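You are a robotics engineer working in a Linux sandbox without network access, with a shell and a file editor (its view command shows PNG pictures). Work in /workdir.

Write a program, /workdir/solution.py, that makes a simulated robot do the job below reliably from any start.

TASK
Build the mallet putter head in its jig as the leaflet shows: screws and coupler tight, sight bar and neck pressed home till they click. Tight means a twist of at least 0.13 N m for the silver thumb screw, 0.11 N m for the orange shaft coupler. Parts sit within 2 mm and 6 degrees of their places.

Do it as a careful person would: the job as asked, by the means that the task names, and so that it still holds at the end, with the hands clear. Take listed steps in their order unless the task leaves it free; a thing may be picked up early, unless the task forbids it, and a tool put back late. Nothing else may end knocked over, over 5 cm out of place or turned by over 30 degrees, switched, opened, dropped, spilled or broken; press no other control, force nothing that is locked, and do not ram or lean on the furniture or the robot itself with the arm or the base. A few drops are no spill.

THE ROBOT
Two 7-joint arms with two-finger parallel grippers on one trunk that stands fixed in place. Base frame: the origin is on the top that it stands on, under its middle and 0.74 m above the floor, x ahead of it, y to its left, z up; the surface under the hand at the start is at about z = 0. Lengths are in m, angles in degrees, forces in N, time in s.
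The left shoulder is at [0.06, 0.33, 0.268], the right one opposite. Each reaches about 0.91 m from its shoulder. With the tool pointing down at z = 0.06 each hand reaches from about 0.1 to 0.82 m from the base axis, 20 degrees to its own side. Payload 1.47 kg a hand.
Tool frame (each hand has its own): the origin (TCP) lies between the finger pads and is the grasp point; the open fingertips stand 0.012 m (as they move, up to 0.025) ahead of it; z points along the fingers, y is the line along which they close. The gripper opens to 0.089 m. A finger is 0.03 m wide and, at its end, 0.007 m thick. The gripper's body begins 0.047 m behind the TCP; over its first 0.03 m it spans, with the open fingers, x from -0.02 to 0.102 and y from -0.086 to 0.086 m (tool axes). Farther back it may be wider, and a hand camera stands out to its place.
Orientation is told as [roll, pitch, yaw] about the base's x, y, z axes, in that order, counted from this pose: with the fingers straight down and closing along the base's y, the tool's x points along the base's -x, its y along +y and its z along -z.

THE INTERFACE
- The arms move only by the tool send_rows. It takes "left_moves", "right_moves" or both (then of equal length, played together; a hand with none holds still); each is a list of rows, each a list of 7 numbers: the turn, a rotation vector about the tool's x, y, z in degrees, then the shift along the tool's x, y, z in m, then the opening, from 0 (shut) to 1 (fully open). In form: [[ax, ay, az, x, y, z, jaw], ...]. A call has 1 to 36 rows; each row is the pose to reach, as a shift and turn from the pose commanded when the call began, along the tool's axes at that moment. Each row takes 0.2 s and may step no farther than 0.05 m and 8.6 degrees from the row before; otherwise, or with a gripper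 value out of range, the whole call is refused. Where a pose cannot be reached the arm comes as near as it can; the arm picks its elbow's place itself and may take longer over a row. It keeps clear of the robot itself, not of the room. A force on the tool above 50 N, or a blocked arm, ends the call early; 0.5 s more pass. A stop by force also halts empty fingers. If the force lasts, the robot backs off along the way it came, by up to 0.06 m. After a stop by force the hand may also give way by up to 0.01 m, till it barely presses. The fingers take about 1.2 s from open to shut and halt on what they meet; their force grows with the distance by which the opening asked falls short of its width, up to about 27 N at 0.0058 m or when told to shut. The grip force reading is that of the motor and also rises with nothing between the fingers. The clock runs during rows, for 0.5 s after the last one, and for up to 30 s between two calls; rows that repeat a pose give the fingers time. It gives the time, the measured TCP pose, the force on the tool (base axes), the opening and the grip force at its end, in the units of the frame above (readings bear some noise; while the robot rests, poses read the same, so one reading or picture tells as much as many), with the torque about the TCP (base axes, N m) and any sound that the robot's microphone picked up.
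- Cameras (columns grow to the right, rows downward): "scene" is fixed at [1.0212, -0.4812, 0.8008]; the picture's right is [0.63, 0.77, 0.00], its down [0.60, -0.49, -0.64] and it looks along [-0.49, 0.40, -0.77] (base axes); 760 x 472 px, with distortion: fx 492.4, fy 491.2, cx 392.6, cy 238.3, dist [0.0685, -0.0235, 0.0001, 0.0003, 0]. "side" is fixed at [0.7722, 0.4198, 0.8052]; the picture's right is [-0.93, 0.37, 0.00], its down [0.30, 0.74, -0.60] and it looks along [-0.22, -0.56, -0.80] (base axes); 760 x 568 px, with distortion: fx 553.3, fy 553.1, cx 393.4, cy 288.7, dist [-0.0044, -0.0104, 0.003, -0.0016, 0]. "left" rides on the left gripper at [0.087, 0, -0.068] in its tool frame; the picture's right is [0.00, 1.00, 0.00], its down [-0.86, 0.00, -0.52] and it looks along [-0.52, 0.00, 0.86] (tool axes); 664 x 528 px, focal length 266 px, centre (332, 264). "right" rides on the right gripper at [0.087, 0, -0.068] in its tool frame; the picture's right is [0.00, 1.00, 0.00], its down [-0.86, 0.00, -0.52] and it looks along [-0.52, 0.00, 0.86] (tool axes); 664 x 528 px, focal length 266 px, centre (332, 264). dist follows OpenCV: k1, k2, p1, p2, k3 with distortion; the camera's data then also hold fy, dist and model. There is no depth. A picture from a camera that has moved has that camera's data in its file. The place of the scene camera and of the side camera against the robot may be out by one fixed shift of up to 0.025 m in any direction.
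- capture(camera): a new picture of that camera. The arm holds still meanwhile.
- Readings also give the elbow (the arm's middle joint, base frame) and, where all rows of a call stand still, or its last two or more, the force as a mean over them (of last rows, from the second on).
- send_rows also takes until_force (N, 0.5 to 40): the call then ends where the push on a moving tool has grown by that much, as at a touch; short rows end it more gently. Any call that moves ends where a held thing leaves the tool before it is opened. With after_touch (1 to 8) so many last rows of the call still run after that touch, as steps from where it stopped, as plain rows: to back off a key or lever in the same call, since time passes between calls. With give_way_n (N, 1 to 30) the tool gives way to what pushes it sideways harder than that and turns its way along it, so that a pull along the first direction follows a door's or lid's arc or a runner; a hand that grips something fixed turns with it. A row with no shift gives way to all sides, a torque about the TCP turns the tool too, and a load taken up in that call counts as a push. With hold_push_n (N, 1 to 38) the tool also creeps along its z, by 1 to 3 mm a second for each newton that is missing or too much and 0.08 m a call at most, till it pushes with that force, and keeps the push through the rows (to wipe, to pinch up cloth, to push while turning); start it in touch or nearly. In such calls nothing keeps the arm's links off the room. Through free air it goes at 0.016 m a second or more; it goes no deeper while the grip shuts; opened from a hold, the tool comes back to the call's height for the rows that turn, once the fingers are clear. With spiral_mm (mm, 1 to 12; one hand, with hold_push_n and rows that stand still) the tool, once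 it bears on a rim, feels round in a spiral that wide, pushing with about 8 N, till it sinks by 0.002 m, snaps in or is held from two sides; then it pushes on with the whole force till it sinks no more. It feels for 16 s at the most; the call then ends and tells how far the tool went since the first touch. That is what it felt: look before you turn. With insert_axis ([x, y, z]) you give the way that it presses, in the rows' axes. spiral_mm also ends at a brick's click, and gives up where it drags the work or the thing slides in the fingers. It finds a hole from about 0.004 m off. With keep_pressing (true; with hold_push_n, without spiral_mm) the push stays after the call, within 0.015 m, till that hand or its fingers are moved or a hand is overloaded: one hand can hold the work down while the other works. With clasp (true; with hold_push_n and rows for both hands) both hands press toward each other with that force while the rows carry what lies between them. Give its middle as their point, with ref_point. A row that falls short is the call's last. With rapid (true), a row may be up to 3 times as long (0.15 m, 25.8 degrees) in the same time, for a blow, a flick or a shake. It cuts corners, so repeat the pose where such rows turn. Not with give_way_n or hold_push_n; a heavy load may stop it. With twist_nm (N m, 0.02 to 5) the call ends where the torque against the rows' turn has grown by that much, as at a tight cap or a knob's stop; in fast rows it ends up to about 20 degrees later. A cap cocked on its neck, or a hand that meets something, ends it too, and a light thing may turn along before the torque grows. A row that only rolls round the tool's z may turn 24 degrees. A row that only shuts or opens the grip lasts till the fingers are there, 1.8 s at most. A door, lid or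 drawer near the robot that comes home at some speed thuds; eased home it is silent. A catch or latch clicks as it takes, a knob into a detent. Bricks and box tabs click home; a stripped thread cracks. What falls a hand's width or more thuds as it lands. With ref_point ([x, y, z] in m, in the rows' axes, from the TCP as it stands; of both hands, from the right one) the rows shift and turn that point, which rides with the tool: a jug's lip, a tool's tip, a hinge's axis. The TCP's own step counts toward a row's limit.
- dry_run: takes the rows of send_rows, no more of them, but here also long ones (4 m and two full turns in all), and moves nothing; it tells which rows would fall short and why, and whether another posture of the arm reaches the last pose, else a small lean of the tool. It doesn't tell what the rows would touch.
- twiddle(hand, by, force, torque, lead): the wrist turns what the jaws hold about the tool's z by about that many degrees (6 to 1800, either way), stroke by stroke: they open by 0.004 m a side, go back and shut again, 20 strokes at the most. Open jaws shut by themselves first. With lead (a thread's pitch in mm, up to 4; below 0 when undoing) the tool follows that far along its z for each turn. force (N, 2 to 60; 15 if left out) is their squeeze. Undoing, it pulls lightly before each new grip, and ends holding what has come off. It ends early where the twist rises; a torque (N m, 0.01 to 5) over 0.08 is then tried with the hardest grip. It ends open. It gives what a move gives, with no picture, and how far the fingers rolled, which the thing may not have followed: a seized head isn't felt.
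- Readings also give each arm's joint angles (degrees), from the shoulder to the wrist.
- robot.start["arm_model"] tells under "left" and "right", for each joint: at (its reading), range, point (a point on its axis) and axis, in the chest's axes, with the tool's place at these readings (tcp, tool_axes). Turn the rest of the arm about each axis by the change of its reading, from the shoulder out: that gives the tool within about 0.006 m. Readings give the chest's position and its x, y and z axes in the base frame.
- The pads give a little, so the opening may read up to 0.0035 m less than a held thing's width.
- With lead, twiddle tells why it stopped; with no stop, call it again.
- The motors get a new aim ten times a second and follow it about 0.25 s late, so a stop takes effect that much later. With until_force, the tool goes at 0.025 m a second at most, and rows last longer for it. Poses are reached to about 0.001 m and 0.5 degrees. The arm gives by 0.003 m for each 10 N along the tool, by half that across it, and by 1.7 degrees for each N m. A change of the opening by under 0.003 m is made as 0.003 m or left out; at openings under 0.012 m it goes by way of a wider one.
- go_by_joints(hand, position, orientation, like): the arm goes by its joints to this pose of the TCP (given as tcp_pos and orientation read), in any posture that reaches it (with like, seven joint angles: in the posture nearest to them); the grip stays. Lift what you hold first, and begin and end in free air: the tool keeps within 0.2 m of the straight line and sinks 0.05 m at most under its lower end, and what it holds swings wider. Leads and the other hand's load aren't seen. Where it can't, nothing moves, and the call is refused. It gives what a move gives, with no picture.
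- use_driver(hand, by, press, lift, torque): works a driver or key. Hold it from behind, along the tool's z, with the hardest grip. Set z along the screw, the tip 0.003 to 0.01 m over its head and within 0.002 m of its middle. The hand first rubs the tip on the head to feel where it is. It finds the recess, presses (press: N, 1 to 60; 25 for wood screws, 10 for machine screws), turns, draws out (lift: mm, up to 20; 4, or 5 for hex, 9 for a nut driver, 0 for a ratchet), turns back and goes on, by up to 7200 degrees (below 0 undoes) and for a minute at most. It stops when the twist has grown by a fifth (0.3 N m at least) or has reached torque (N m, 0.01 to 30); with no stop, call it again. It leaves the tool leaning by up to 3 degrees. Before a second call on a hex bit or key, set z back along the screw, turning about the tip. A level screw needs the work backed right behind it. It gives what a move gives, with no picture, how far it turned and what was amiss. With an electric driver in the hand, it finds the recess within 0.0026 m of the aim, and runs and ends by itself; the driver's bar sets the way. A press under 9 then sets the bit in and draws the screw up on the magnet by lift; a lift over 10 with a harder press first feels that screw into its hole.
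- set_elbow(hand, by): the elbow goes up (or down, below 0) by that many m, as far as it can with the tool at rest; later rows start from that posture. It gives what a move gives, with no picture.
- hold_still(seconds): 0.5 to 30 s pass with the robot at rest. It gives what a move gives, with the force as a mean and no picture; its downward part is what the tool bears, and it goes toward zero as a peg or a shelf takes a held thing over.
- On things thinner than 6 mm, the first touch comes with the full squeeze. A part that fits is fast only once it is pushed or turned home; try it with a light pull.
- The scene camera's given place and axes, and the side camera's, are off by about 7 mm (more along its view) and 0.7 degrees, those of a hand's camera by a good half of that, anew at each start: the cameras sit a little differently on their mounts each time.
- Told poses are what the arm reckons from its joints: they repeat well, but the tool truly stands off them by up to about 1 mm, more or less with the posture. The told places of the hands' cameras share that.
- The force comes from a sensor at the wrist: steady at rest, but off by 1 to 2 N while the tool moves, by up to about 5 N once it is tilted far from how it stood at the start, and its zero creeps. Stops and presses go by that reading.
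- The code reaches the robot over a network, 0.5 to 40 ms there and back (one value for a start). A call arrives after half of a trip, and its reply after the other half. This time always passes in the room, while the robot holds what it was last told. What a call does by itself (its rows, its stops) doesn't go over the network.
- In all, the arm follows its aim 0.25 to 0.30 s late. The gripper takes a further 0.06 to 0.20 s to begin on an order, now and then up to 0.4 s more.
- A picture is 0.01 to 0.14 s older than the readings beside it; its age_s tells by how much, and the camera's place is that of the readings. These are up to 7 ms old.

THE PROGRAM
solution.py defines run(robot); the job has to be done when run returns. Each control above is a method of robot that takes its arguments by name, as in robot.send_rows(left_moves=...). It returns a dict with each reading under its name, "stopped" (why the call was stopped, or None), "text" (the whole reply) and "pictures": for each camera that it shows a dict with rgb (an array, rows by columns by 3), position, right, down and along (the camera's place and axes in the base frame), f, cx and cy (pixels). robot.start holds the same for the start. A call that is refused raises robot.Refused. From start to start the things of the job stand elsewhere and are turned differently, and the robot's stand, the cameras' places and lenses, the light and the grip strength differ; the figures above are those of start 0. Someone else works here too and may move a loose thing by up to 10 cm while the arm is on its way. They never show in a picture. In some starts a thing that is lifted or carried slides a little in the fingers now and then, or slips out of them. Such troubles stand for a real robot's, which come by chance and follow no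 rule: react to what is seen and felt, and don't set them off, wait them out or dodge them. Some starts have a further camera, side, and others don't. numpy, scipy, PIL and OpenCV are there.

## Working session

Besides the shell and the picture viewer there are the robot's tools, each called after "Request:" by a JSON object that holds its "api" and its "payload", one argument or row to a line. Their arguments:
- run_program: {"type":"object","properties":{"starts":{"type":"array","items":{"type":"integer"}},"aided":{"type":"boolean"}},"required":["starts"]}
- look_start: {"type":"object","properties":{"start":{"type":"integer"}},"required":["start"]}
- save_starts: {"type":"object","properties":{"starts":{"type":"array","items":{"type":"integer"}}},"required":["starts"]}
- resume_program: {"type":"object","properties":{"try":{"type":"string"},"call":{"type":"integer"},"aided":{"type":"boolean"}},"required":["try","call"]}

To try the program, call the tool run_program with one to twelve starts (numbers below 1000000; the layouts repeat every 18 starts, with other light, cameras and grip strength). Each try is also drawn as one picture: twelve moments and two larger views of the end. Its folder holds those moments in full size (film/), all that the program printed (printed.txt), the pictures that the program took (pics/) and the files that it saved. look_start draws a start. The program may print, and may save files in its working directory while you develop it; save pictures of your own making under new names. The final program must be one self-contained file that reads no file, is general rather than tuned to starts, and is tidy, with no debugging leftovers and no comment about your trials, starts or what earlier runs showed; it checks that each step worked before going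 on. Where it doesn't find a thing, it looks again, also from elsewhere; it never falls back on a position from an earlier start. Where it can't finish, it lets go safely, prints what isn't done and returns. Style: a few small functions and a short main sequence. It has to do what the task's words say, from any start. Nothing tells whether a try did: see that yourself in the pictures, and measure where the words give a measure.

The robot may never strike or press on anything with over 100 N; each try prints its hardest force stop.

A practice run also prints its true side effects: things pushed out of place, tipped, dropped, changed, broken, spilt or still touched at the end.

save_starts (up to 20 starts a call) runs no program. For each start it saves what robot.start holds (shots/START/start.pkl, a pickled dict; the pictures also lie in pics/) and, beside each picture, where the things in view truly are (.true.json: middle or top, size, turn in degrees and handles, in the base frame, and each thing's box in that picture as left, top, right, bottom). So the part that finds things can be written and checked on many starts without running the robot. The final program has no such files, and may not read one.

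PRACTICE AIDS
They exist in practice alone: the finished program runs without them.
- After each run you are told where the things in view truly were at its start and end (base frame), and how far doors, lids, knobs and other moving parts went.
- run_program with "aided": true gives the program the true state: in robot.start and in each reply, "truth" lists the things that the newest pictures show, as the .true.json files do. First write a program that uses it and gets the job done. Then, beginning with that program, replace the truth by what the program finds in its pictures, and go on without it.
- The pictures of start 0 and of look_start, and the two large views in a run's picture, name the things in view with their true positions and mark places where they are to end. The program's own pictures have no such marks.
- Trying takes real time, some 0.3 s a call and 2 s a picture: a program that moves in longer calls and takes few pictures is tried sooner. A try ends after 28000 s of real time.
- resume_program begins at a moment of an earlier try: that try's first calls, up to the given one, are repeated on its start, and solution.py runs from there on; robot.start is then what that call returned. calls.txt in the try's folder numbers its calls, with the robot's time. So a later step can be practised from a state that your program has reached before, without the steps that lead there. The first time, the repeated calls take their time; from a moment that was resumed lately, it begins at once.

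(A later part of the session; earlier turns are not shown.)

```bash
cd /workdir; cat src/a_head.py src/b_shape.py src/c_models.py src/c_things.py
```

```text
"""Builds the mallet putter head in its jig.

Every thing has a small solid model whose edges are fitted to the hand cameras' pictures. A part that lies on its
side or upside down is turned by passing it from hand to hand. Lengths are in mm, angles in degrees, and poses are
4 x 4 matrices in the base frame unless a name says otherwise.
"""
import collections
import contextlib
import copy
import functools
import itertools
import operator
import re

import cv2
import numpy as np
from scipy.spatial.transform import Rotation

inv, norm, first = np.linalg.inv, np.linalg.norm, operator.itemgetter(0)


class Failed(Exception):
    """A step that did not work."""


class Lost(Failed):
    """A part that is nowhere to be seen."""


# ---------------------------------------------------------------------------------------------------------- poses

def pose(at=(0, 0, 0), turn=(0, 0, 0)):
    """The pose with this origin and rotation vector."""
    T = np.eye(4)
    T[:3, :3] = cv2.Rodrigues(np.radians(np.array(turn, float)))[0]
    T[:3, 3] = at
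    return T


def shift(x=0.0, y=0.0, z=0.0):
    return pose((x, y, z))


def spin(x=0.0, y=0.0, z=0.0):
    return pose(turn=(x, y, z))


def turn_of(T):
    return Rotation.from_matrix(T[:3, :3]).as_rotvec(degrees=True)


def turn_between(A, B):
    return norm(turn_of(inv(A) @ B))


def moved(T, points):
    return points @ T[:3, :3].T + T[:3, 3]


def placed(T, at):
    """The same orientation with its origin somewhere else."""
    T = T.copy()
    T[:3, 3] = at
    return T


def unit(v):
    return v / (norm(v, axis=-1, keepdims=True) + 1e-12)


def angle(a, b):
    return np.degrees(np.arccos(np.clip(unit(np.asarray(a, float)) @ unit(np.asarray(b, float)), -1, 1)))


def levelled(T):
    """The pose turned by the least angle that brings one of its axes upright."""
    up = max((*T[:3, :3].T, *-T[:3, :3].T), key=lambda axis: axis[2])
    return placed(pose(turn=unit(np.cross(up, Z)) * angle(up, Z)) @ T, T[:3, 3])


AS_IS, DOWN, (X, Y, Z) = np.eye(4), spin(y=180), np.eye(3)


# --------------------------------------------------------------------------------------------------------- shapes

def disc(diameter, x=0.0, y=0.0):
    a = np.radians(np.arange(0, 360, 9))
    return np.c_[x + diameter / 2 * np.cos(a), y + diameter / 2 * np.sin(a)]


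def rect(x0, x1, y0, y1):
    return np.array([(x0, y0), (x1, y0), (x1, y1), (x0, y1)], float)


def box(length, width, x=0.0, y=0.0):
    return rect(x - length / 2, x + length / 2, y - width / 2, y + width / 2)


def rounded(outline, radius):
    """An anticlockwise outline with its outer corners rounded."""
    outline, points = np.array(outline, float), []
    for a, b, c in zip(np.roll(outline, 1, 0), outline, np.roll(outline, -1, 0)):
        start = np.arctan2(*(b - a)[::-1]) - np.pi / 2
        sweep = (np.arctan2(*(c - b)[::-1]) - np.pi / 2 - start) % (2 * np.pi)
        arc = start + np.linspace(0, sweep, 7)
        centre = b - radius / np.cos(sweep / 2) * np.array([np.cos(arc[3]), np.sin(arc[3])])
        points += list(centre + radius * np.c_[np.cos(arc), np.sin(arc)]) if sweep < np.pi else [b]
    return np.array(points)


def prism_edges(outline, z0, z1, step):
    """Samples of an upright prism's edges as rows of point, direction, two face normals and a 'smooth' flag."""
    rows, up = [], np.array([0, 0, 1.0])
    corners = np.c_[outline, np.zeros(len(outline))]
    sides = np.roll(corners, -1, 0) - corners
    normals = np.cross(unit(sides), up)
    ends = np.cumsum(norm(sides, axis=1))
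    for s in np.arange(step / 2, ends[-1], step):
        k = np.searchsorted(ends, s)
        point = corners[k] + sides[k] - unit(sides[k]) * (ends[k] - s)
        rows += [[*(point + up * z), *unit(sides[k]), *normals[k], *(up * way), 0] for z, way in ((z0, -1), (z1, 1))]
    count = int((z1 - z0) / step + 0.5)
    for corner, before, after in zip(corners, np.roll(normals, 1, 0), normals):
        for z in z0 + (np.arange(count) + 0.5) * (z1 - z0) / max(count, 1):
            rows.append([*(corner + up * z), *up, *before, *after, before @ after > 0.9])
    return np.array(rows)


def line(start, end, normal):
    """Edge samples of a line that is drawn on a flat face."""
    along = np.subtract(end, start)
    points = np.linspace(start, end, int(norm(along) / 1.5))
    return [[*point, *unit(along), *normal, *normal, 0, *normal] for point in points]


def ring(diameter, z):
    """Edge samples of a line that runs round a cylinder."""
    return [[x * diameter / 2, y * diameter / 2, z, -y, x, 0, x, y, 0, x, y, 0, 0, x, y, 0] for x, y in disc(2)]


class Shape:
    """Upright prisms (outline, z0, z1) less the cuts, with lines marked on them and bevelled edges."""
    CELL = 0.5

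    def __init__(self, solids, cuts=(), marks=(), step=1.5, matched=60, bevel=0.0):
        corners = np.array([(*p, z) for outline, *zs in solids for p in outline for z in zs])
        self.low, self.high = corners.min(0), corners.max(0)
        self.centre, self.radius = (self.low + self.high) / 2, norm(self.high - self.low) / 2
        self.corners, self.matched = corners, matched
        self.cells = np.zeros(np.ceil((self.high - self.low) / self.CELL).astype(int) + 4, bool)
        for fill, prisms in ((True, solids), (False, cuts)):
            for prism in prisms:
                self._paint(fill, *prism)
        rows = [self._real_edges(prism_edges(*prism, step)) for prism in (*solids, *cuts)]
        rows = np.vstack(rows + list(marks))
        self.points, self.along, self.face1, self.face2, self.smooth, self.out = np.split(rows, [3, 6, 9, 12, 13], 1)
        self.smooth = self.smooth[:, 0] > 0
        self.lifted = self.points + 0.5 * self.out
        self.points -= 0.7 * bevel * self.out * ((self.face1 * self.out).sum(1, keepdims=True) < 0.9)
        inner = self.cells.copy()
        for axis, way in itertools.product(range(3), (-1, 1)):
            inner &= np.roll(self.cells, way, axis)
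        skin = (np.argwhere(self.cells & ~inner) - 1.5) * self.CELL + self.low
        skin = skin[np.unique(np.floor(skin / 1.5) @ [1e6, 1e3, 1], return_index=True)[1]]
        self.skin = np.vstack([skin, self.points[~self.smooth]])

    def _paint(self, fill, outline, z0, z1):
        mask = np.zeros((self.cells.shape[0] * 4, self.cells.shape[1] * 4), np.uint8)
        cv2.fillPoly(mask, [np.int32(((outline - self.low[:2]) / self.CELL + 2) * 4)[:, ::-1].copy()], 1)
        k0, k1 = (max(round((z - self.low[2]) / self.CELL) + 2, 0) for z in (z0, z1))
        self.cells[mask[2::4, 2::4] > 0, k0:k1] = fill

    def _real_edges(self, rows):
        """Keeps the samples that lie on an edge of the whole solid, and adds the direction in which air lies."""
        point, _, a, b, smooth = np.split(rows, [3, 6, 9, 12], 1)
        ways = np.array([a + b, a - b, b - a, -a - b])
        free = ~self.holds(point + 0.8 * ways)
        out = (ways * free[..., None]).sum(0)
        real = np.where(smooth[:, 0] > 0, free[0] & ~free[3], free.sum(0) % 2 == 1)
        return np.c_[rows, np.where(smooth > 0, a, unit(out))][real]

    def holds(self, points):
        index = np.clip((points - self.low) / self.CELL + 2, 0, np.array(self.cells.shape) - 1).astype(int)
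        return self.cells[index[..., 0], index[..., 1], index[..., 2]]

    def hides(self, points, eye):
        """Which of these points the solid hides from the eye, all in the shape's own frame."""
        ways = unit(eye - points)
        nearest = ((self.centre - points) * ways).sum(1)
        test = np.flatnonzero(norm(points + ways * nearest[:, None] - self.centre, axis=1) < self.radius)
        enter = np.maximum(nearest[test] - self.radius, 0)
        steps = enter[:, None] + np.linspace(0.15, 1, 20) ** 2 * min(2 * self.radius, 80)
        hidden = np.zeros(len(points), bool)
        hidden[test] = self.holds(points[test, None] + ways[test, None] * steps[..., None]).any(1)
        return hidden

    def seen_from(self, eye):
        """The indices of the edge samples that show from a point of the shape's own frame."""
        ways = eye - self.points
        front1, front2 = (ways * self.face1).sum(1) > 0, (ways * self.face2).sum(1) > 0
        index = np.flatnonzero(np.where(self.smooth, front1 != front2, (unit(ways) * self.out).sum(1) > -0.7))
        return index[~self.hides(self.lifted[index], eye)]

    @functools.cache
    def few_seen(self, way):
        """A fixed number of the edge samples that show from this direction."""
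        index = self.seen_from(self.centre + 250 * unit(np.array(way)))
        return index[np.linspace(0, len(index) - 1, self.matched).astype(int)]

# The jig's frame lies on the table under its middle, with x toward the putter's face.
TOP = 31
HEAD = [(40, -54), (40, 54), (-9.7, 54), (-46, 31.1), (-46, -31.1), (-9.7, -54)]
BLUE_POCKETS, GOLD_POCKETS = ((-31, -17), (-31, 17)), ((12, -40), (12, 40))
SCREW_HOLES, PINS = ((-13, -35), (-13, 35)), ((-40.6, 0), (31, -43))
JIG = Shape([(rounded(rect(-69.9, 69.9, -84.9, 84.9), 8), 0, 10.4), (rounded(rect(-58, 58, -69, 69), 5), 10.4, 20),
             (rounded(HEAD, 5) * 0.997, 20, TOP), *((disc(3.6, *at), TOP, 35) for at in PINS)],
            [*((disc(17.5, *at), 14, TOP) for at in BLUE_POCKETS + GOLD_POCKETS),
             *((disc(5.6, *at), 14, TOP) for at in SCREW_HOLES), (rect(40, 60, -32, 32), 10.4, 20),
             (rect(22.55, 28.95, -29.9, 29.9), 14, TOP), (rect(31.3, 37.8, -29.9, 29.9), 14, TOP),
             (rect(37, 41, -25.1, 25.1), 14, TOP), (rect(26.3, 35.7, 37.3, 48.7), 14, TOP)], step=2,
            matched=150)

WEIGHT_BOARD = Shape([(box(169.4, 269.4), 0, 9), (box(89.5, 89.5, -20, -40), 9, 13.5),
                      *((box(55, 7.5, -32.7, y), 9, 16) for y in (42, 92)),
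                      *((box(20.5, 73.5, 56.4, y), 9, 13) for y in (-45, 45))],
                     [*((box(9.6, 60, 56.4, y), 9, 13) for y in (-45, 45)),
                      *((disc(17.5, x, y), 9, 13.5) for x in (-45, 5) for y in (-65, -15))], step=2, matched=120)
NECK_BOARD = Shape([(box(149.3, 199.3), 0, 9), *((box(24, 24, x, -70), 9, 20) for x in (-30, 40)),
                    (box(28, 28, -40), 9, 24), (box(40, 6.5, 40), 9, 14),
                    *((disc(7, x, 65), 9, 21) for x in (-34.5, 41))],
                   [(box(9.4, 11.4, -40), 10, 24), *((disc(5.6, x, -70), 10, 20) for x in (-30, 40))],
                   step=2, matched=120)

# A part's frame lies in its underside, with the jig's axes when the part is in its place.
INSERT = Shape([(box(5, 58), 0, 16), (rect(2.5, 5.5, -24.4, 24.4), 0, 16)], bevel=0.2)
DAMPER = Shape([(box(5, 58), 0, 16)], bevel=0.2)
WEIGHT = Shape([(disc(15.8), 0, 16)], step=1, bevel=0.9)
CROWN = Shape([(rounded(HEAD, 5) * 0.998, 0, 3.8), (rect(-28, 16, -5.8, 5.8), 3.8, 12)],
              [(rect(22.4, 45, 33.4, 60), 0, 3.8), *((disc(6, *at), 0, 3.8) for at in SCREW_HOLES + PINS)], matched=80)
SCREW = Shape([(disc(4.5), 0, 9), (disc(9.6), 9, 18.4), (disc(19.4), 18.4, 26.5)], step=1, matched=80, bevel=0.3)
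BAR = Shape([(rounded(box(50, 18), 1.5), 0, 12)], [(box(45, 12.6), 0, 9)], matched=80, bevel=0.3,
            marks=[*(line((-22, y, 12), (22, y, 12), Z) for y in (-0.9, 0.9)),
                   *(line((-24, y, 9), (24, y, 9), y / 9 * Y) for y in (-9, 9))])
NECK = Shape([(box(8, 10), 0, 13), (box(11.5, 13.4), 13, 38), (rect(-5.75, 18.4, -6.7, 6.7), 38, 46),
              (disc(14.6, 12), 46, 50.6), (disc(8.6, 12), 50.6, 69), (disc(7.9, 12), 69, 79)], step=1, matched=80)
FERRULE = Shape([(disc(14.6), 0, 18)], [(disc(9.8), 0, 18)], step=1, bevel=0.3,
                marks=[ring(14.6, z) for z in (3.6, 14.4)])
COUPLER = Shape([(disc(19), 0, 17.7), (disc(14.2), 17.7, 33.7)], [(disc(8.6), 22, 33.7)], step=1, matched=80, bevel=0.3)

# The open fingers as their own camera sees them, in the tool's frame turned about its x.
FINGERS = Shape([(rounded(rect(-half, half, back, tip), 2.5), *sorted((side * y0, side * y1))) for side in (-1, 1)
                 for half, back, tip, y0, y1 in ((14.6, -26.5, 10.1, 44.75, 46.7), (16, -6.9, 10.4, 46.7, 51.4))],
                step=0.7)
OPEN = 88.7
MOUNT = placed(spin(y=-31.15) @ spin(z=90), (87, 0, -68))


def fingertip(opening):
    """How far the fingertips stand ahead of the TCP."""
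    return np.sqrt(55 ** 2 - (opening / 2 - 9) ** 2) - 29.7


@functools.cache
def gripper_boxes(opening, shut=OPEN):
    """The gripper as boxes in the tool's frame: fingers on their way to shut, links, body, wrist and camera."""
    y, inner, tip = opening / 2, min(opening, shut) / 2, fingertip(min(opening, shut))
    finger = [[(-15.5, inner, tip - 18), (15.5, y + 7, tip)], [(-15.5, inner, tip - 40), (15.5, y + 9, tip - 18)],
              [(-17, y + 3, tip - 58), (17, y + 22, tip - 36)], [(-12, y, -80), (12, 0.45 * y + 66, tip - 54)]]
    mirrored = [[(x0, -y1, z0), (x1, -y0, z1)] for (x0, y0, z0), (x1, y1, z1) in finger]
    body = [[(-26, -52, -80), (26, 52, -47)], [(-58, -52, -160), (60, 52, -76)], [(-55, -55, -300), (55, 55, -150)],
            [(55, -22, -112), (112, 22, -56)]]
    return np.array(finger + mirrored + body, float)



# --------------------------------------------------------------------------------------------------------- things

# A look is the middle and the spread of log(red / green), log(green / blue) and log(brightness) against the table's,
# and the quality of fit that counts as a find for that material.
Look = collections.namedtuple('Look', 'colour spread enough')
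BLUE, GOLD = Look((-0.7, -0.6, -0.7), (0.4, 0.4, 1.5), 0.55), Look((0.22, 0.9, -0.5), (0.25, 0.4, 1.5), 0.55)
RED, ORANGE = Look((0.83, 0.12, -0.8), (0.35, 0.2, 1.5), 0.55), Look((0.75, 0.62, -0.6), (0.3, 0.3, 1.5), 0.47)
GREEN, BLACK = Look((-0.5, 0.27, -1), (0.3, 0.25, 1.5), 0.47), Look((0.03, 0.1, -1.3), (0.2, 0.4, 0.6), 0.47)
WHITE, SILVER = Look((0, 0, 0.3), (0.12, 0.13, 0.6), 0.57), Look((0, 0.02, -0.2), (0.12, 0.15, 0.8), 0.55)
SHINY, IVORY = Look((0.04, 0.07, -0.25), (0.14, 0.18, 0.8), 0.42), Look((0.01, 0.02, 0.1), (0.13, 0.15, 0.9), 0.56)
WOOD, GREY = Look((0.12, 0.21, 0), (0.1, 0.09, 1), 0.44), Look((0.05, 0.08, -0.8), (0.12, 0.17, 0.4), 0.38)
ROLLS = [spin(z=a) for a in range(0, 360, 15)]
ROLLS_AND_FLIPS = ROLLS + [roll @ spin(y=180) for roll in ROLLS]


def leaning(rests, axis, leans=(0, 15)):
    return [pose(turn=axis * lean) @ rest for lean in leans for rest in rests]


def tipped(by, step):
    return [pose(turn=by * spin(z=a)[:3, 0]) for a in range(0, 360, step)]


class Thing:
    """Something on the table. T is its pose, or None while that is not known; 'near' is where to look for it first."""
    holds = tumbles = ()

    def __init__(self, name, shape, look, rests=(AS_IS,)):
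        self.name, self.shape, self.look, self.rests, self.T, self.near = name, shape, look, rests, None, None

    @property
    def skin(self):
        return moved(self.T, self.shape.skin)

    @property
    def centre(self):
        return moved(self.T, self.shape.centre)

    def lose(self, near):
        self.T, self.near = None, near

    def nearness(self, places):
        """1 where a lost thing is expected, falling toward 0 far from there."""
        if self.T is not None or self.near is None:
            return 1
        return 1 / (1 + (np.maximum(norm(places[..., :2] - self.near[:2], axis=-1) - 120, 0) / 70) ** 3)


class Part(Thing):
    """A loose thing that goes to a seat on its base.

    A hold is (closing axis, width, point between the pads); only the first one lets a hand put the part in.
    The part meets the rim of its seat at the height 'rim' above it and slides down to the height 'catch'. From there
    it is pressed till it clicks, or turned to a torque if it has one. Then it is 'home'.
    Once it has been lost, it may lie in one of its 'tumbles' as well as in one of its usual 'rests'.
    """
    tumbles = leaning([spin(y=a) for a in range(0, 360, 30)], X, (0, 20, -20))

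    def __init__(self, name, shape, look, rests, symmetries, holds, base, seat, rim, catch=0.0, torque=0.0):
        super().__init__(name, shape, look, rests)
        self.symmetries = [pose(shape.centre) @ turn @ pose(-shape.centre) for turn in symmetries]
        self.holds, self.base, self.offset, self.rim, self.catch, self.torque = holds, base, seat, rim, catch, torque
        self.home = self.jammed = False

    @property
    def seat(self):
        return self.base.T @ pose(self.offset)

    @property
    def height(self):
        """How far the part stands above its place; infinite unless it has entered its seat."""
        if self.T is None:
            return np.inf
        x, y, z = moved(inv(self.seat), self.centre) - self.shape.centre
        askew = min(turn_between(self.seat, self.T @ symmetry) for symmetry in self.symmetries)
        return z if np.hypot(x, y) < 3 and askew < 13 and z < max(self.rim - 2, self.catch + 2) else np.inf


def make_things():
    """The jig, the two boards, and the parts in the leaflet's order."""
    jig = Thing('jig', JIG, SILVER)
    round_rests, half_turn = (AS_IS, spin(y=90)), (AS_IS, spin(z=180))
    insert = Part('face insert', INSERT, WHITE, leaning((*round_rests, spin(y=-90)), X, (0, 15, -15)), [AS_IS],
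                  [(X, 8, (1.5, 0, 13)), (Y, 58, (0, 0, 8))], jig, (34.55, 0, 15), 16)
    damper = Part('damper', DAMPER, RED, leaning(round_rests, X), half_turn,
                  [(X, 5, (0, 0, 13)), (Y, 58, (0, 0, 8))], jig, (25.75, 0, 15), 16)
    weights = [Part(name, WEIGHT, look, round_rests, ROLLS_AND_FLIPS, [(Y, 16, (0, 0, 13)), (Z, 16, (0, 0, 8))],
                    jig, (*at, 15), 16)
               for name, look, pockets in (('blue weight', BLUE, BLUE_POCKETS), ('gold weight', GOLD, GOLD_POCKETS))
               for at in pockets]
    crown = Part('crown', CROWN, GREEN, [AS_IS, *tipped(11, 45)], [AS_IS], [(Y, 12, (-4, 0, 10))], jig, (0, 0, TOP), 4)
    crown.tumbles = tipped(21, 30) + tipped(31, 24)
    screws = [Part('thumb screw', SCREW, SHINY, [spin(y=a) for a in (0, 67, 97, 180)], ROLLS,
                   [(Y, 19.4, (0, 0, 22.3)), (Y, 9.6, (0, 0, 12)), (Z, 26.5, (0, 0, 13.2))],
                   jig, (*at, 26), 9, 5.5, 0.13)
              for at in SCREW_HOLES]
    bar = Part('sight bar', BAR, IVORY, leaning((AS_IS, spin(x=90), spin(x=180)), Y), half_turn,
               [(Y, 18, (0, 0, 8)), (X, 50, (0, 0, 6))], crown, (-6, 0, 4), 8, 2)
    neck = Part('neck', NECK, GREY, (AS_IS, spin(x=90), spin(x=-90)), [AS_IS],
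                [(Y, 13.6, (-3, 0, 39)), (X, 11.5, (0, 0, 20)), (Y, 13.4, (0, 0, 20))], jig, (31, 43, 18.3), 13, 2)
    ferrule = Part('ferrule', FERRULE, BLACK, round_rests, ROLLS_AND_FLIPS,
                   [(Y, 14.6, (0, 0, 14)), (Z, 18, (0, 0, 9))], neck, (12, 0, 50.6), 28.4)
    coupler = Part('coupler', COUPLER, ORANGE, [spin(y=a) for a in (0, 73, 90, 105, 180)], ROLLS,
                   [(Y, 19, (0, 0, 15)), (Y, 19, (0, 0, 4)), (Y, 14.2, (0, 0, 26)), (Z, 33.7, (0, 0, 16.8))],
                   neck, (12, 0, 68.6), 10.4, 5.5, 0.11)
    return [jig, Thing('weight board', WEIGHT_BOARD, WOOD), Thing('neck board', NECK_BOARD, WOOD),
            insert, damper, *weights, crown, *screws, bar, neck, ferrule, coupler]
```

```bash
cd /workdir; cat src/d_vision.py src/e_hand.py
```

```text
# --------------------------------------------------------------------------------------------------------- seeing

FAINT = 160
TABLE = np.stack(np.meshgrid(np.arange(320, 740, 4), np.arange(-660, 660, 4), (7, 16, 24, 50), indexing='ij'), -1)


class Picture:
    """A hand camera's picture, with the tool's pose and the grippers that may stand in the way."""

    def __init__(self, data, tool, mount, grippers=(), white=170):
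        self.tool, self.mount, self.grippers, self.white = tool, mount, grippers, white
        self.f, self.centre = data['f'], np.array([data['cx'], data['cy']]) - 0.5
        rgb = cv2.GaussianBlur(data['rgb'].astype(np.float32), (0, 0), 0.7)
        self.rgb, self.size = rgb.astype(np.uint8), np.array(rgb.shape[1::-1])
        tone = rgb / (0.5 * cv2.GaussianBlur(rgb.mean(2), (0, 0), 3)[..., None] + 60)
        self.gx, self.gy = (cv2.Sobel(tone, cv2.CV_32F, *way, scale=1000).astype(np.int16) for way in ((1, 0), (0, 1)))
        self.noise = float(np.median(norm(self.gx[:300:2, ::2], axis=2)))

    @property
    def camera(self):
        return self.tool @ self.mount

    def pixels(self, points):
        """Where points of the camera's frame show."""
        return points[..., :2] / np.maximum(points[..., 2:], 1) * self.f + self.centre

    def covers(self, points):
        """Which points of the base frame lie in the picture with no gripper in front of them."""
        pixels = self.pixels(moved(inv(self.camera), points))
        seen = ((pixels > 3) & (pixels < self.size - 4)).all(1)
        for tool, boxes in self.grippers:
            seen &= ~boxes_hide(boxes, moved(inv(tool), points), moved(inv(tool), self.camera[:3, 3]))
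        return seen

    def colours(self, points):
        """The colours at points of the base frame, given in shape (rows, columns, 3)."""
        return sample(self.rgb, self.pixels(moved(inv(self.camera), points))).astype(np.float32)

    def relative_to(self, T):
        """The same picture with T in place of the base frame."""
        picture = copy.copy(self)
        picture.tool, picture.grippers = inv(T) @ self.tool, [(inv(T) @ tool, boxes) for tool, boxes in self.grippers]
        return picture

    def outline(self, shape, in_camera, others=()):
        """The shape's visible edge samples: their indices, pixels and normals in the picture."""
        index = shape.seen_from(inv(in_camera)[:3, 3])
        world = moved(self.camera @ in_camera, shape.lifted[index])
        keep = self.covers(world)
        for other, T in others:
            keep &= ~other.hides(moved(inv(T), world), moved(inv(T), self.camera[:3, 3]))
        index = index[keep]
        points = moved(in_camera, shape.points[index])
        pixels = self.pixels(points)
        along = self.pixels(points + shape.along[index] @ in_camera[:3, :3].T) - pixels
        keep = norm(along, axis=1) * points[:, 2] / self.f > 0.3
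        return index[keep], pixels[keep], unit(along[keep]) @ [[0, 1], [-1, 0]]

    def edge_maps(self):
        """For each of eight directions, how near a clear edge across it lies to each pixel (0 to 255)."""
        gx, gy = self.gx.astype(np.float32), self.gy.astype(np.float32)
        xx, yy, xy = (np.einsum('ijk,ijk->ij', a, b) for a, b in ((gx, gx), (gy, gy), (gx, gy)))
        strength = np.maximum(np.sqrt(xx + yy) - 2 * self.noise, 0)
        direction = np.round(np.arctan2(2 * xy, xx - yy) * 4 / np.pi).astype(int) % 8
        clear = 255 * strength / (strength + 2 * FAINT)
        maps = [cv2.dilate(clear * (direction == k), np.ones((3, 3))) for k in range(8)]
        maps = [np.maximum(maps[k], 0.7 * np.maximum(maps[k - 1], maps[k - 7])) for k in range(8)]
        return np.uint8([np.maximum(cv2.blur(m, (3, 3)) - 0.5 * cv2.blur(m, (21, 21)), 0) for m in maps])

    def table(self):
        """The pixels of the grid of points over the table, and which of them show."""
        seen = np.array([self.covers(row) for row in TABLE.reshape(len(TABLE), -1, 3)])
        points = moved(inv(self.camera), TABLE.reshape(*seen.shape, 3))
        return self.pixels(points).astype(np.float32), seen & (norm(points, axis=2) < 1.7 * self.camera[2, 3])

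    def table_colour(self):
        colours = sample(self.rgb, self.table[0])[self.table[1]].astype(float)
        warmth = (colours[:, 0] - colours[:, 2]) / (colours.sum(1) + 1)
        return np.median(colours[warmth < np.median(warmth)], 0)

    def likeness(self, look, rgb):
        """How well these pixels of the picture agree with the colour of a look (0 to 1)."""
        mix = np.float32([[1, 0, 1 / 3], [-1, 1, 1 / 3], [0, -1, 1 / 3]])
        off = (np.log(rgb / np.float32(self.white) + 0.08) @ mix - np.float32(look.colour)) / np.float32(look.spread)
        return np.exp(-np.einsum('ijk,ijk->ij', off, off))

    def explain(self, thing):
        """Takes the edges of a thing that has been found out of the search for the others."""
        _, pixels, normals = self.outline(thing.shape, inv(self.camera) @ thing.T)
        directions = np.round(np.arctan2(normals[:, 1], normals[:, 0]) * 8 / np.pi)
        for k, edges in enumerate(self.edge_maps):
            columns, rows = np.int32(np.round(pixels[(directions - k + 2) % 8 < 5])).T
            mask = np.zeros_like(edges)
            mask[rows, columns] = 1
            edges[cv2.dilate(mask, np.ones((5, 5))) > 0] //= 3

    def edge_strength(self, pixels, normals):
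        """How sharply the colour changes across the given normals, at pixels of shape (samples, offsets, 2)."""
        gx, gy = (sample(g, pixels) for g in (self.gx, self.gy))
        nx, ny = normals[:, None, None, 0], normals[:, None, None, 1]
        across, along = norm(gx * nx + gy * ny, axis=2), norm(gy * nx - gx * ny, axis=2)
        return np.maximum(across - along - self.noise, 0)

    def match(self, shape, poses, offsets):
        """A quick score of the shape's edges for each of the poses (rows), shifted by each offset (columns)."""
        T = inv(self.camera) @ poses
        R, at = T[:, :3, :3], T[:, None, :3, 3]
        index = np.array([shape.few_seen(tuple(way)) for way in np.round(4 * unit((-at @ R)[:, 0] - shape.centre))])
        points = shape.points[index] @ R.transpose(0, 2, 1) + at
        pixels = self.pixels(points)
        along = self.pixels(points + shape.along[index] @ R.transpose(0, 2, 1)) - pixels
        direction = np.round(np.arctan2(along[..., 1], along[..., 0]) * 8 / np.pi + 4).astype(int) % 8
        middle = points.mean((0, 1))
        shifts = self.pixels(middle + offsets @ self.camera[:3, :3]) - self.pixels(middle)
        width, height = self.size
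        shown = ((pixels > 0) & (pixels < self.size - 1)).all(2)
        cells = np.intp(np.round(pixels) @ [1, width] + direction * width * height)
        steps = np.intp(np.round(shifts) @ [1, width])
        sums = [self.edge_maps.take(row[keep, None] + steps, mode='clip').sum(0, dtype=np.int32)
                for row, keep in zip(cells, shown)]
        return np.array(sums) / (255 * shape.matched)

    def nearest_edges(self, pixels, normals, reach):
        """For each sample, how far along its normal the best edge lies and how clear it is (0 to 1)."""
        if not len(pixels):
            return np.zeros((2, 0))
        offsets = np.arange(-reach - 1, reach + 1.1, 0.5)
        strength = self.edge_strength(pixels[:, None] + normals[:, None] * offsets[:, None], normals)
        before, middle, after = strength[:, :-2], strength[:, 1:-1], strength[:, 2:]
        clear = middle / (middle + FAINT) * ((middle >= before) & (middle > after))
        best = np.arange(len(pixels)), np.argmax(clear * np.exp(-(offsets[1:-1] / reach) ** 2), 1)
        fine = (before[best] - after[best]) / (2 * (before + after - 2 * middle)[best] - 1e-9)
        return offsets[1:-1][best[1]] + 0.5 * np.clip(fine, -1, 1), clear[best]


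def sample(image, pixels):
    pixels = pixels.astype(np.float32)
    return cv2.remap(image, pixels[..., 0], pixels[..., 1], cv2.INTER_LINEAR)


def boxes_hide(boxes, points, eye):
    """Which points lie behind one of the boxes (rows of low and high corner), seen from the eye."""
    ways = (eye - points)[:, None] + 1e-9
    a, b = (boxes[:, 0] - points[:, None]) / ways, (boxes[:, 1] - points[:, None]) / ways
    enter, leave = np.minimum(a, b).max(2), np.maximum(a, b).min(2)
    return ((enter < leave) & (leave > 0.02) & (leave < 0.9)).any(1)


def adjust(sights, spread, reaches=(6, 4, 3, 2, 1.5, 1.5)):
    """Fits parameters, each zero give or take its spread, so that shapes' edges fall on the pictures' edges.

    sights(x) lists (picture, shape, the shape's pose in the camera's frame, the things that may hide it).
    Returns the parameters and the share of the edges that was found, for each sight.
    """
    spread = np.array(spread, float)
    x, nudge = np.zeros(len(spread)), np.eye(len(spread)) * 0.01
    for reach in reaches:
        nudged = [sights(x + d) for d in nudge]
        slopes, misses, weights = [], [], []
        for k, (picture, shape, T, others) in enumerate(sights(x)):
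            index, pixels, normals = picture.outline(shape, T, others)
            miss, clear = picture.nearest_edges(pixels, normals, reach)
            ends = np.array([picture.pixels(moved(s[k][2], shape.points[index])) for s in nudged])
            slopes.append(((ends - pixels) * normals).sum(2).T * 100)
            misses.append(miss)
            weights.append(clear)
        J, miss, clear = np.vstack(slopes), np.concatenate(misses), np.concatenate(weights)
        step = np.zeros(len(x))
        for scale in (1, 0.5, 0.3, 0.3):
            weight = clear / (1 + ((miss - J @ step) / (scale * reach)) ** 2) ** 2 / reach ** 2
            step = np.linalg.solve(J.T * weight @ J + np.diag(spread ** -2), J.T * weight @ miss - x / spread ** 2)
        x = x + step
    found = [clear * np.exp(-((miss - J @ step) / 0.9) ** 2) for J, miss, clear in zip(slopes, misses, weights)]
    return x, found


# --------------------------------------------------------------------------------------------------------- moving

# From the shoulder to the wrist. The left upper arm bulges toward the leaflet and must not come down as far.
REACH = {'left': 660, 'right': 715}


def upright(at, yaw):
    """The tool's pose with the fingers straight down."""
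    return pose(at, (0, 0, yaw)) @ DOWN


def lean_and_yaw(T):
    """Splits a tool's orientation into a yaw with the fingers down, followed by a lean (a rotation vector)."""
    lean = unit(np.cross((0, 0, -1), T[:3, 2])) * angle((0, 0, -1), T[:3, 2])
    flat = pose(turn=-lean) @ T @ DOWN
    return lean, np.degrees(np.arctan2(flat[1, 0], flat[0, 0]))


def wrap(degrees, middle=0.0):
    return (degrees - middle + 180) % 360 - 180 + middle


class Hand:
    """One arm with its gripper and camera; 'error' is how far the arm's own reckoning of the TCP is out."""

    def __init__(self, robot, name):
        self.robot, self.name, self.side = robot, name, 1 if name == 'left' else -1
        self.shoulder, self.reach = np.array([60, 330 * self.side, 268]), REACH[name]
        self.mount, self.error, self.white, self.opening, self.other = MOUNT, np.zeros(3), 170, OPEN, None
        self.yaw, self.part, self.grip, self.clicked = 180 + 90 * self.side, None, None, False
        self.read(robot.start)

    def read(self, reply):
        self.reply = reply
        self.T = np.eye(4)
        self.T[:3, :3] = Rotation.from_euler('xyz', reply[f'{self.name}_orientation'], degrees=True).as_matrix()
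        self.T = self.aim = placed(self.T @ DOWN, np.multiply(reply[f'{self.name}_tcp_pos'], 1000) - self.error)
        self.width = reply[f'{self.name}_grip_width'] * 1000
        self.joints = reply[f'{self.name}_joint angles']
        self.clicked |= bool(re.search('heard:.*(snap|click)', reply.get('text', '')))
        return reply

    def arm(self, T):
        """The way from the shoulder to the wrist."""
        return moved(T, np.array([0, 0, -247])) - self.shoulder

    def heading(self, T):
        """The arm's direction; the wrist's range of yaw begins and ends there."""
        return np.degrees(np.arctan2(*self.arm(T)[1::-1]))

    def can_reach(self, T):
        return 280 < norm(self.arm(T)) < self.reach and abs(wrap(lean_and_yaw(T)[1] - self.heading(T) - 180)) < 160

    def is_at(self, T):
        return norm(self.T[:3, 3] - T[:3, 3]) < 4 and turn_between(T, self.T) < 4

    def is_twisted(self):
        """Whether the arm has drifted far from its natural posture."""
        return max(abs(self.joints[0] + self.side * self.heading(self.T)), abs(self.joints[2])) > 50

    def within_reach(self, T):
        """The pose, drawn toward the shoulder if it is too far out."""
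        way = self.arm(T)
        excess = max(norm(way[:2]) - np.sqrt((self.reach - 3) ** 2 - way[2] ** 2), 0)
        return shift(*-excess * unit(way[:2])) @ T

    def path(self, goals, step):
        """The poses, a row apart, on straight lines through the goals, with the wrist kept inside its range."""
        lean, yaw = lean_and_yaw(self.aim)
        last = np.r_[self.aim[:3, 3], lean, wrap(yaw, self.heading(self.T) + 180 + self.side * self.joints[6])]
        for goal in goals:
            lean, yaw = lean_and_yaw(goal)
            near = abs(wrap(yaw - last[6])) < 25
            end = np.r_[goal[:3, 3], lean, wrap(yaw, last[6] if near else self.heading(goal) + 180)]
            change = end - last
            count = int(max(norm(change[:3]), 5.6 * (norm(change[3:6]) + abs(change[6]))) / step) + 1
            for k in *range(1, count + 1), count:
                x = last + change * k / count
                yield pose(x[:3], x[3:6]) @ spin(z=x[6]) @ DOWN
            last = end

    def move(self, *goals, opening=None, step=45, **options):
        """Moves through the goals, if any, while the fingers go to the opening. Returns why it stopped early."""
        self.opening = self.opening if opening is None else min(opening, OPEN)
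        poses = list(self.path(goals or [self.aim], step))
        for start in range(0, len(poses), 36):
            batch = [inv(self.aim) @ T for T in poses[start:start + 36]]
            rows = np.array([[*turn_of(T), *T[:3, 3] / 1000, self.opening / OPEN] for T in batch]).tolist()
            aim = self.aim @ batch[-1]
            if self.read(self.robot.send_rows(**{f'{self.name}_moves': rows}, **options))['stopped']:
                break
            miss = inv(aim) @ self.T
            if norm(miss[:3, 3]) < 1:
                self.aim = aim @ pose(miss[:3, 3] / 3, turn_of(miss) / 3)
        if self.part and self.width < 1.5:
            part, self.part = self.part, None
            part.lose(self.T[:3, 3])
            raise Failed(f'the {part.name} slipped out of the fingers')
        return self.reply['stopped']

    def push(self, force, **options):
        """Presses straight down with this force."""
        down = (-self.T[2, :3]).tolist()
        self.move(*[self.aim] * 4, hold_push_n=force, **options, **({'insert_axis': down} if options else {}))

    def twiddle(self, by):
        """Runs down the thread that is between the fingers. Returns why it stopped early."""
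        return self.read(self.robot.twiddle(hand=self.name, by=by, force=15, lead=0.8))['stopped']

    def wrench(self, torque):
        """Gives what lies between the open fingers one slow stroke. Returns whether the twist rose to the torque."""
        start, opening = self.aim, self.opening
        self.move(opening=0)
        stopped = self.move(self.aim @ spin(z=45), step=8, twist_nm=torque)
        self.move(opening=opening)
        self.move(start)
        return 'torque' in (stopped or '')

    def swing(self, T):
        """Goes to a pose in free air by the joints, which brings the elbow back to its natural place."""
        heading = self.heading(T)
        like = [-self.side * heading, 0, 0, 110, 0, 70, self.side * wrap(lean_and_yaw(T)[1] - heading - 180)]
        orientation = Rotation.from_matrix((T @ DOWN)[:3, :3]).as_euler('xyz', degrees=True)
        self.read(self.robot.go_by_joints(hand=self.name, position=((T[:3, 3] + self.error) / 1000).tolist(),
                                          orientation=orientation.tolist(), like=np.array(like).tolist()))

    def look(self):
        data = self.robot.capture(camera=self.name)['pictures'][self.name]
        grippers = [(self.T, gripper_boxes(round(self.width))[:-1]),
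                    (self.other.T, gripper_boxes(round(self.other.width)))]
        return Picture(data, self.T, self.mount, grippers, self.white)
```

```bash
cd /workdir; cat src/f_find.py src/g_grip.py
```

```text
# -------------------------------------------------------------------------------------------------------- finding

def grid(*axes):
    return np.stack(np.meshgrid(*axes, indexing='ij'), -1).reshape(-1, len(axes))


def span(half, step):
    return np.arange(-(half // step), half // step + 1) * step


def nudged(T, centre, x):
    """The pose shifted by x[:3] and turned by x[3:] about a point of its own, along the base's axes."""
    turn = pose(turn=x[3:6]) @ T
    return placed(turn, moved(T, centre) + x[:3] - turn[:3, :3] @ centre)


def refine(shape, T, pictures, others=(), spread=(3, 3, 3, 8, 8, 8), reaches=(6, 4, 3, 2, 1.5)):
    """The pose near T at which the shape fits the pictures best, and how well each of its edge samples is found."""
    views = [(p, inv(p.camera)) for p in pictures]
    x, found = adjust(lambda x: [(p, shape, C @ U, others) for U in [nudged(T, shape.centre, x)] for p, C in views],
                      spread, reaches)
    return nudged(T, shape.centre, x), np.concatenate(found)


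def share(found):
    return found.sum() / (len(found) + 10)


def inside(things, points):
    return np.any([points[..., 2] < -1] + [k.shape.holds(moved(inv(k.T), points)) for k in things], 0)


def guesses(shape, rest, at, offsets, pictures, known):
    """The two best (score, pose) of a shape that rests in this way with its lowest point at an offset from at."""
    rest = placed(rest, -rest[:3, :3] @ shape.centre)
    height = -moved(rest, shape.corners)[:, 2].min()
    rest[2, 3] += height
    poses = np.array([pose(at, (0, 0, yaw)) @ rest for yaw in np.arange(0, 360, max(170 / shape.radius, 2))])
    scores = np.mean([p.match(shape, poses, offsets) for p in pictures], 0)
    scores[:, inside(known, offsets + at + (0, 0, 0.7 * height))] = 0
    best = scores.max(1)
    peaks = np.flatnonzero((best >= np.roll(best, 1)) & (best >= np.roll(best, -1)))
    return [(best[k], pose(offsets[scores[k].argmax()]) @ poses[k]) for k in peaks[np.argsort(-best[peaks])][:2]]


def nearest_views(pictures, at, radius):
    around = np.array([*at[:2], 15.0]) + grid([-1, 1], [-1, 1], [0]) * radius / 2
    pictures = [p for p in pictures if p.covers(around).sum() > 2]
    return sorted(pictures, key=lambda p: norm(p.camera[:3, 3] - around.mean(0)))[:4]


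def plausible(thing, T, pictures, known):
    """About 1 if the thing at this pose has its colour in the pictures and is not sunk into anything, else less."""
    skin = moved(T, thing.shape.skin[::len(thing.shape.skin) // 200 + 1])
    inner = 0.7 * skin + 0.3 * moved(T, thing.shape.centre)
    colour = np.mean([p.likeness(thing.look, p.colours(inner[None])) for p in pictures])
    sunk = inside(known, skin[:, None] + 3 * np.array([X, Y, 1.5 * Z, -X, -Y, -Z])).all(1).mean()
    shared = (inside(known, inner) & thing.shape.holds(moved(inv(T), inner))).mean()
    return 1.2 * colour ** 0.4 * np.exp(-12 * sunk) * (1 - shared)


def fit(thing, T, pictures, known, **options):
    """Refines a thing's pose T. Returns (score, pose); a score of 1 counts as a find."""
    T, found = refine(thing.shape, T, pictures, [(k.shape, k.T) for k in known], **options)
    edges = found.sum() / (0.7 * len(found) + 0.1 * len(pictures) * (~thing.shape.smooth).sum())
    return edges * plausible(thing, T, pictures, known) / thing.look.enough, T


def credit(thing, at):
    """A find counts less far from where it is expected, and where the leaflet's drawings may stand."""
    return (0.85 + 0.15 * thing.nearness(at)) * np.interp(at[0], (380, 410), (0.8, 1))


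def locate(thing, places, pictures, known, tries):
    """The best (score, pose) of a thing that lies near one of the places, on the table or on the known things."""
    shape, starts = thing.shape, []
    ground = np.vstack([np.zeros(3)] + [k.skin for k in known])
    around = span(8, 2) if shape.radius < 20 else span(12, 2) if shape.radius < 90 else span(36, 3)
    for at in places:
        views = nearest_views(pictures, at, shape.radius)
        top = ground[norm(ground[:, :2] - at[:2], axis=1) < 15, 2].max(initial=0) if thing.holds else 0
        offsets = grid(around, around, np.arange(0, min(top, 36) + 3, 4.5))
        for rest in thing.rests if len(views) > 1 else ():
            starts += [(score * plausible(thing, T, views, known), T, views)
                       for score, T in guesses(shape, rest, (*at[:2], 0), offsets, views, known)]
    fits = [fit(thing, T, views, known, reaches=(6, 6, 4, 4, 3, 2, 1.5))
            for _, T, views in sorted(starts, key=first, reverse=True)[:tries]]
    return max(((score * credit(thing, T[:3, 3]), T) for score, T in fits), key=first, default=(0, None))


def spots(thing, pictures, known):
    """The likeliest places of a thing: with its colour and unexplained edges in all pictures, and not far off."""
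    votes = views = 0
    for p in pictures:
        vote = p.likeness(thing.look, p.rgb)
        if norm(thing.look.colour[:2]) < 0.2:
            vote *= cv2.GaussianBlur(cv2.subtract(p.edge_maps.max(0), 20), (0, 0), 1.5) / 100
        pixels, seen = p.table
        votes, views = votes + seen * np.log(sample(cv2.GaussianBlur(vote, (0, 0), 3), pixels) + 0.05), views + seen
    votes = np.exp((votes - 3) / (views + 1)).reshape(TABLE.shape[:3]) - 0.05
    votes[inside(known, TABLE)] = 0
    votes = cv2.GaussianBlur(votes.max(2), (0, 0), thing.shape.radius / 14, borderType=cv2.BORDER_CONSTANT)
    places = TABLE[:, :, 0]
    votes *= thing.nearness(places)
    while votes.max() > 0.003:
        at = places.reshape(-1, 3)[votes.argmax(), :2]
        votes[norm(places[..., :2] - at, axis=2) < max(18, thing.shape.radius / 2.5 - 10)] = 0
        yield at


def find(thing, pictures, known):
    """The best (score, pose) of a thing anywhere in the pictures."""
    places, best = spots(thing, pictures, known), (0, None)
    for count in (3, 5, 8, 12, 12):
        if best[0] < 1.15:
            best = max(best, locate(thing, itertools.islice(places, count), pictures, known, 6), key=first)
    if best[0]:
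        best = max(best, locate(thing, [moved(best[1], thing.shape.centre)], pictures, known, 12), key=first)
    return best


def cut_corners(T, picture):
    """How much is missing from the two corners at the lower edge of a strip that lies flat with the pose T."""
    insets = (-1.5, -1.5), (2.5, 2.5), (0.45, 2.5), (2.5, 0.45), (0.45, 0.45)
    corners = moved(T, np.array([[(2.5 * np.sign(T[2, 0]), end * (29 - y), z) for y, z in insets] for end in (-1, 1)]))
    for points in corners:
        if picture.covers(points).all():
            outside, within, *edge = picture.colours(points[None])[0]
            a, b, corner = np.clip((edge - outside) @ (within - outside) / (norm(within - outside) ** 2 + 100), 0, 1)
            yield a * b - corner


def seam_depth(T, picture):
    """How dark the groove is that runs along the underside of the insert, if that has the pose T."""
    points = grid(2.5 + span(1.7, 0.2), span(20, 2), [0]).reshape(-1, 21, 3)
    shade = np.log(picture.colours(moved(T, points)).mean((1, 2)) + 1)
    return (np.minimum(np.maximum.accumulate(shade), np.maximum.accumulate(shade[::-1])[::-1]) - shade).max()


def right_way_up(part, T, pictures, known):
    """Chooses between the two poses with the same outline: a strip's lower edge is the bevelled one."""
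    upper, lower = sorted((T, T @ pose(part.shape.high * Z, (180, 0, 0))), key=lambda U: -U[2, 2])
    if part.shape is BAR:
        return max((fit(part, U, pictures, known) for U in (upper, lower)), key=first)[1]
    if upper[2, 2] < 0.7:
        return max(upper, lower, key=lambda U: np.mean([0, *(c for p in pictures for c in cut_corners(U, p))]))
    return lower if part.shape is INSERT and np.median([seam_depth(lower, p) for p in pictures]) > 0.033 else upper


def in_fingers(part, T, views):
    """The best (score, pose) of a held part that may have slid from the pose T, all in the tool's frame.

    Edges that run from pad to pad tell most about a slide, and a small slide is likelier than a large one.
    """
    shape, fits = part.shape, []
    for x, z, tilt in grid((0, 3, -3), (0, 3, 6), (0, 15, -15)):
        start = nudged(T, shape.centre, np.array([x, 0, z, 0, tilt, 0]))
        U, _ = refine(shape, start, views, spread=(1.5, 1, 2, 1.5, 4, 1.5))
        found, total = 0, 6
        for view in views:
            index, pixels, normals = view.outline(shape, inv(view.camera) @ U)
            miss, clear = view.nearest_edges(pixels, normals, 1.5)
            weights = abs(shape.along[index] @ U[1, :3]) + 0.2
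            found, total = found + clear * np.exp(-(miss / 0.9) ** 2) @ weights, total + weights.sum()
        slide = (moved(U, shape.centre) - moved(T, shape.centre)) * (1.5, 1, 1)
        fits.append((found / total * (1 - 0.2 * min(np.hypot(norm(slide) / 4, turn_between(T, U) / 12), 1)), U))
    return max(fits, key=first)


def calibrate_by_fingers(picture):
    """The camera's true place on its hand, from the open fingers in one of its pictures."""
    picture.grippers, grippers = (), picture.grippers
    best = []
    for depth in span(16, 4):
        T = picture.tool @ pose(depth * MOUNT[:3, 2]) @ spin(x=90)
        offsets = grid(span(14, 1), span(14, 1), [0]) @ picture.camera[:3, :3].T
        scores = picture.match(FINGERS, T[None], offsets)[0]
        best.append((scores.max(), pose(offsets[scores.argmax()]) @ T))
    fits = [refine(FINGERS, T, [picture], spread=(3, 3, 3, 0.3, 0.3, 0.3))
            for _, T in sorted(best, key=lambda b: -b[0])[:3]]
    T, found = max(fits, key=lambda fit: share(fit[1]))
    picture.grippers = grippers
    return share(found), spin(x=90) @ inv(T) @ picture.camera


def calibrate_by_jig(mount, T, pictures):
    """Improves the camera's place on its hand, and the jig's pose T on the table, with pictures from all round."""
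    T, bare = levelled(placed(T, (*T[:2, 3], 0))), [copy.copy(p) for p in pictures[::3]]
    for picture in bare:
        picture.grippers = ()

    def sights(x):
        in_camera, jig = inv(mount @ pose(x[:3], x[3:6])), T @ pose(x[6:9], x[9:])
        return ([(p, JIG, in_camera @ inv(p.tool) @ jig, ()) for p in pictures]
                + [(p, FINGERS, in_camera @ spin(x=90), ()) for p in bare])

    x, _ = adjust(sights, (1, 1, 1, 0.3, 0.3, 0.3, 3, 3, 1.5, 0.02, 0.02, 1))
    return mount @ pose(x[:3], x[3:6]), T @ pose(x[6:9], x[9:])


# ------------------------------------------------------------------------------------------------ choosing a grip

# A grip's tool is the tool's pose in the part's frame; with a final grip the part can be put into its place.
Grip = collections.namedtuple('Grip', 'cost tool width opening final')
CORNERS = grid([0, 1], [0, 1], [0, 1])
BOX_EDGES = np.array([p for p in grid(*[np.linspace(0, 1, 9)] * 3) if (p % 1 == 0).sum() > 1])


def gap(boxes, tool, points):
    """How near the points come to the boxes of a gripper, up to 4 mm."""
    local = moved(inv(tool), points)
    local = local[(local[:, 2] < -42) | ((abs(local[:, 0]) < 21) & (local[:, 2] < 29))][:, None]
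    off = np.maximum(np.maximum(boxes[:, 0] - local, local - boxes[:, 1]), 0)
    return np.sqrt(np.einsum('ijk,ijk->ij', off, off).min(initial=16))


def edge_points(boxes):
    return (boxes[:, :1] + BOX_EDGES * (boxes[:, 1:] - boxes[:, :1])).reshape(-1, 3)


def lowest(boxes, tool):
    return moved(tool, boxes[:, CORNERS, [0, 1, 2]])[..., 2].min()


def rear(tool):
    """How far out the open gripper keeps, counted like the foot of a leaflet that leans back behind the work."""
    return (moved(tool, edge_points(gripper_boxes(OPEN))) @ (1, 0, 0.5)).min()


def room(boxes, tool, points, floor=0.0):
    """How near a gripper comes to the points and to the table."""
    low = lowest(boxes, tool)
    return min(low - floor + 0.5, gap(boxes, tool, points[points[:, 2] > low - 4])) if low > floor else 0


def surroundings(things, at):
    """The points of the things that a gripper at this place might touch."""
    points = np.vstack([np.zeros((0, 3))] + [thing.skin for thing in things])
    return points[(points[:, 2] > 1) & (norm(points[:, :2] - at[:2], axis=1) < 40 + 2 * points[:, 2])]


def awkward(hand, tool):
    """A cost for an arm's pose; the camera is to keep away from the leaflet behind the work."""
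    return (abs(wrap(lean_and_yaw(tool)[1] - 180)) / 110) ** 4 if hand.can_reach(tool) else np.inf


def down_of(axis):
    """The direction in a part's frame from which the tilt of fingers that close along this axis is counted."""
    return -X if axis[2] else -Z


@functools.cache
def grips(part, hold, tilt):
    """The grips on one of a part's holds with the fingers tilted by so much from the part's own 'down'."""
    axis, width, point = part.holds[hold]
    z, found = pose(turn=axis * tilt)[:3, :3] @ down_of(axis), []
    for flip, aside, depth in grid((1, -1), (0, 5, -5, 9, -9, 11, -11, 12.5, -12.5, 14, -14), (4.5, 3, 1.5, 0, -1.5)):
        tool = np.eye(4)
        tool[:3, :3] = np.c_[np.cross(axis * flip, z), axis * flip, z]
        tool[:3, 3] = point + tool[:3, :3] @ (aside, 0, depth - fingertip(width))
        skin = moved(inv(tool), part.shape.skin)
        if gap(gripper_boxes(width), AS_IS, skin[abs(skin[:, 1]) > width / 2 + 0.3]) > 0.8:
            final = hold == 0 and depth > 0 and (tilt == aside == 0 if part.torque else abs(tilt) < 30)
            slant = (tilt / 8) ** 2 if final else 3 + (((tilt + 45) % 90 - 45) / 18) ** 2
            cost = (aside / 7) ** 2 + (4.5 - depth) ** 2 / 2 + slant
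            found += [Grip(cost + (8 - play) / 3, tool, width, max(width + play, 12.5), final) for play in (8, 5)]
    return sorted(found, key=first)


def options(part):
    """(cost, the part's pose up to its symmetry, grip) for all grips from about above, the best first."""
    found = []
    for symmetry, (hold, (axis, _, _)) in itertools.product(part.symmetries, enumerate(part.holds)):
        T = part.T @ symmetry
        steepest = np.degrees(np.arctan2(-T[2, :3] @ np.cross(axis, down_of(axis)), -T[2, :3] @ down_of(axis)))
        for tilt in range(-174, 181, 6):
            lean = np.degrees(np.arccos(np.cos(np.radians(tilt - steepest)) * norm(np.cross(T[2, :3], axis)) * 0.9999))
            if lean < 32 and (tilt == 0 if axis[2] else tilt % 12 == 0 or (tilt + 6) % 90 < 13):
                found += [(grip.cost + (lean / 15) ** 2, T, grip) for grip in grips(part, hold, tilt)]
    return sorted(found, key=first)


@functools.cache
def second_grip(part, tool, width):
    """The cost of passing a part on, and the other hand's (symmetry, final grip), if there is one."""
    best, tool, giver = (np.inf, None), np.reshape(tool, (4, 4)), gripper_boxes(width + 8, width)
    takers = [grip for grip in grips(part, 0, 0) if grip.final and grip.cost < 3.1 and grip.opening > grip.width + 7]
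    taker = gripper_boxes(takers[0].opening, takers[0].width)
    giver_edges, taker_edges = edge_points(giver), edge_points(taker)
    for grip, symmetry in itertools.product(takers, [s for s in part.symmetries if abs(s[0, 0]) > 0.99]):
        between = inv(tool) @ symmetry @ grip.tool
        cost = grip.cost + 1 + between[2, 0] + 30 * max(between[2, 2], 0)
        if cost < best[0] and gap(giver, inv(between), taker_edges[:len(BOX_EDGES)]) > 0.9:
            space = min(gap(giver, inv(between), taker_edges), gap(taker, between, giver_edges))
            if space > 0.9:
                best = min(best, (cost + 2 * max(2 - space, 0), (symmetry, grip)), key=first)
    return best


def choose_grip(hand, part, things):
    """The best (cost, part's pose, grip, other hand's grip if it has to be turned over) for a part where it lies."""
    points, floor = surroundings(things, part.centre), min(part.skin[:, 2].min() - 0.25, 0)
    beside = points[points[:, 2] > part.skin[:, 2].min() + 3] - part.centre
    best, aside = (np.inf, None, None, None), 7 if norm(beside[:, :2], axis=1).min(initial=99) < 45 else 25
    for cost, T, grip in options(part):
        if cost > best[0]:
            break
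        space = room(gripper_boxes(grip.opening, grip.width), T @ grip.tool, points, floor)
        cost += 2 * max(3 - space, 0) ** 2 + awkward(hand, T @ grip.tool) if space > 0.9 else np.inf
        if cost < best[0]:
            passing, second = (0, None) if grip.final else second_grip(part, tuple(grip.tool.flat), grip.width)
            best = min(best, (cost + passing, T, grip, second), (cost + aside, T, grip, None), key=first)
    return best


def way_out(hand, part, things):
    """The level shift that best takes a part into the open, and within reach, without running it into anything."""
    points, skin = np.vstack([thing.skin[::17] for thing in things]), part.skin[::5] + 1.5 * Z

    def cost(way):
        end = part.centre + way
        blocked = inside(things, skin + np.linspace(0.1, 1, 10)[:, None, None] * way).mean()
        crowded = (norm((points - end)[:, :2], axis=1) < part.shape.radius + 20).sum() / 1000
        stretch = max(norm(hand.arm(upright(end, 0))) + 50 - hand.reach, 0) + max(430 - end[0], 0)
        return 100 * blocked + crowded + stretch / 40

    return min((45 * spin(z=a)[:3, 0] for a in range(0, 360, 15)), key=cost)
```

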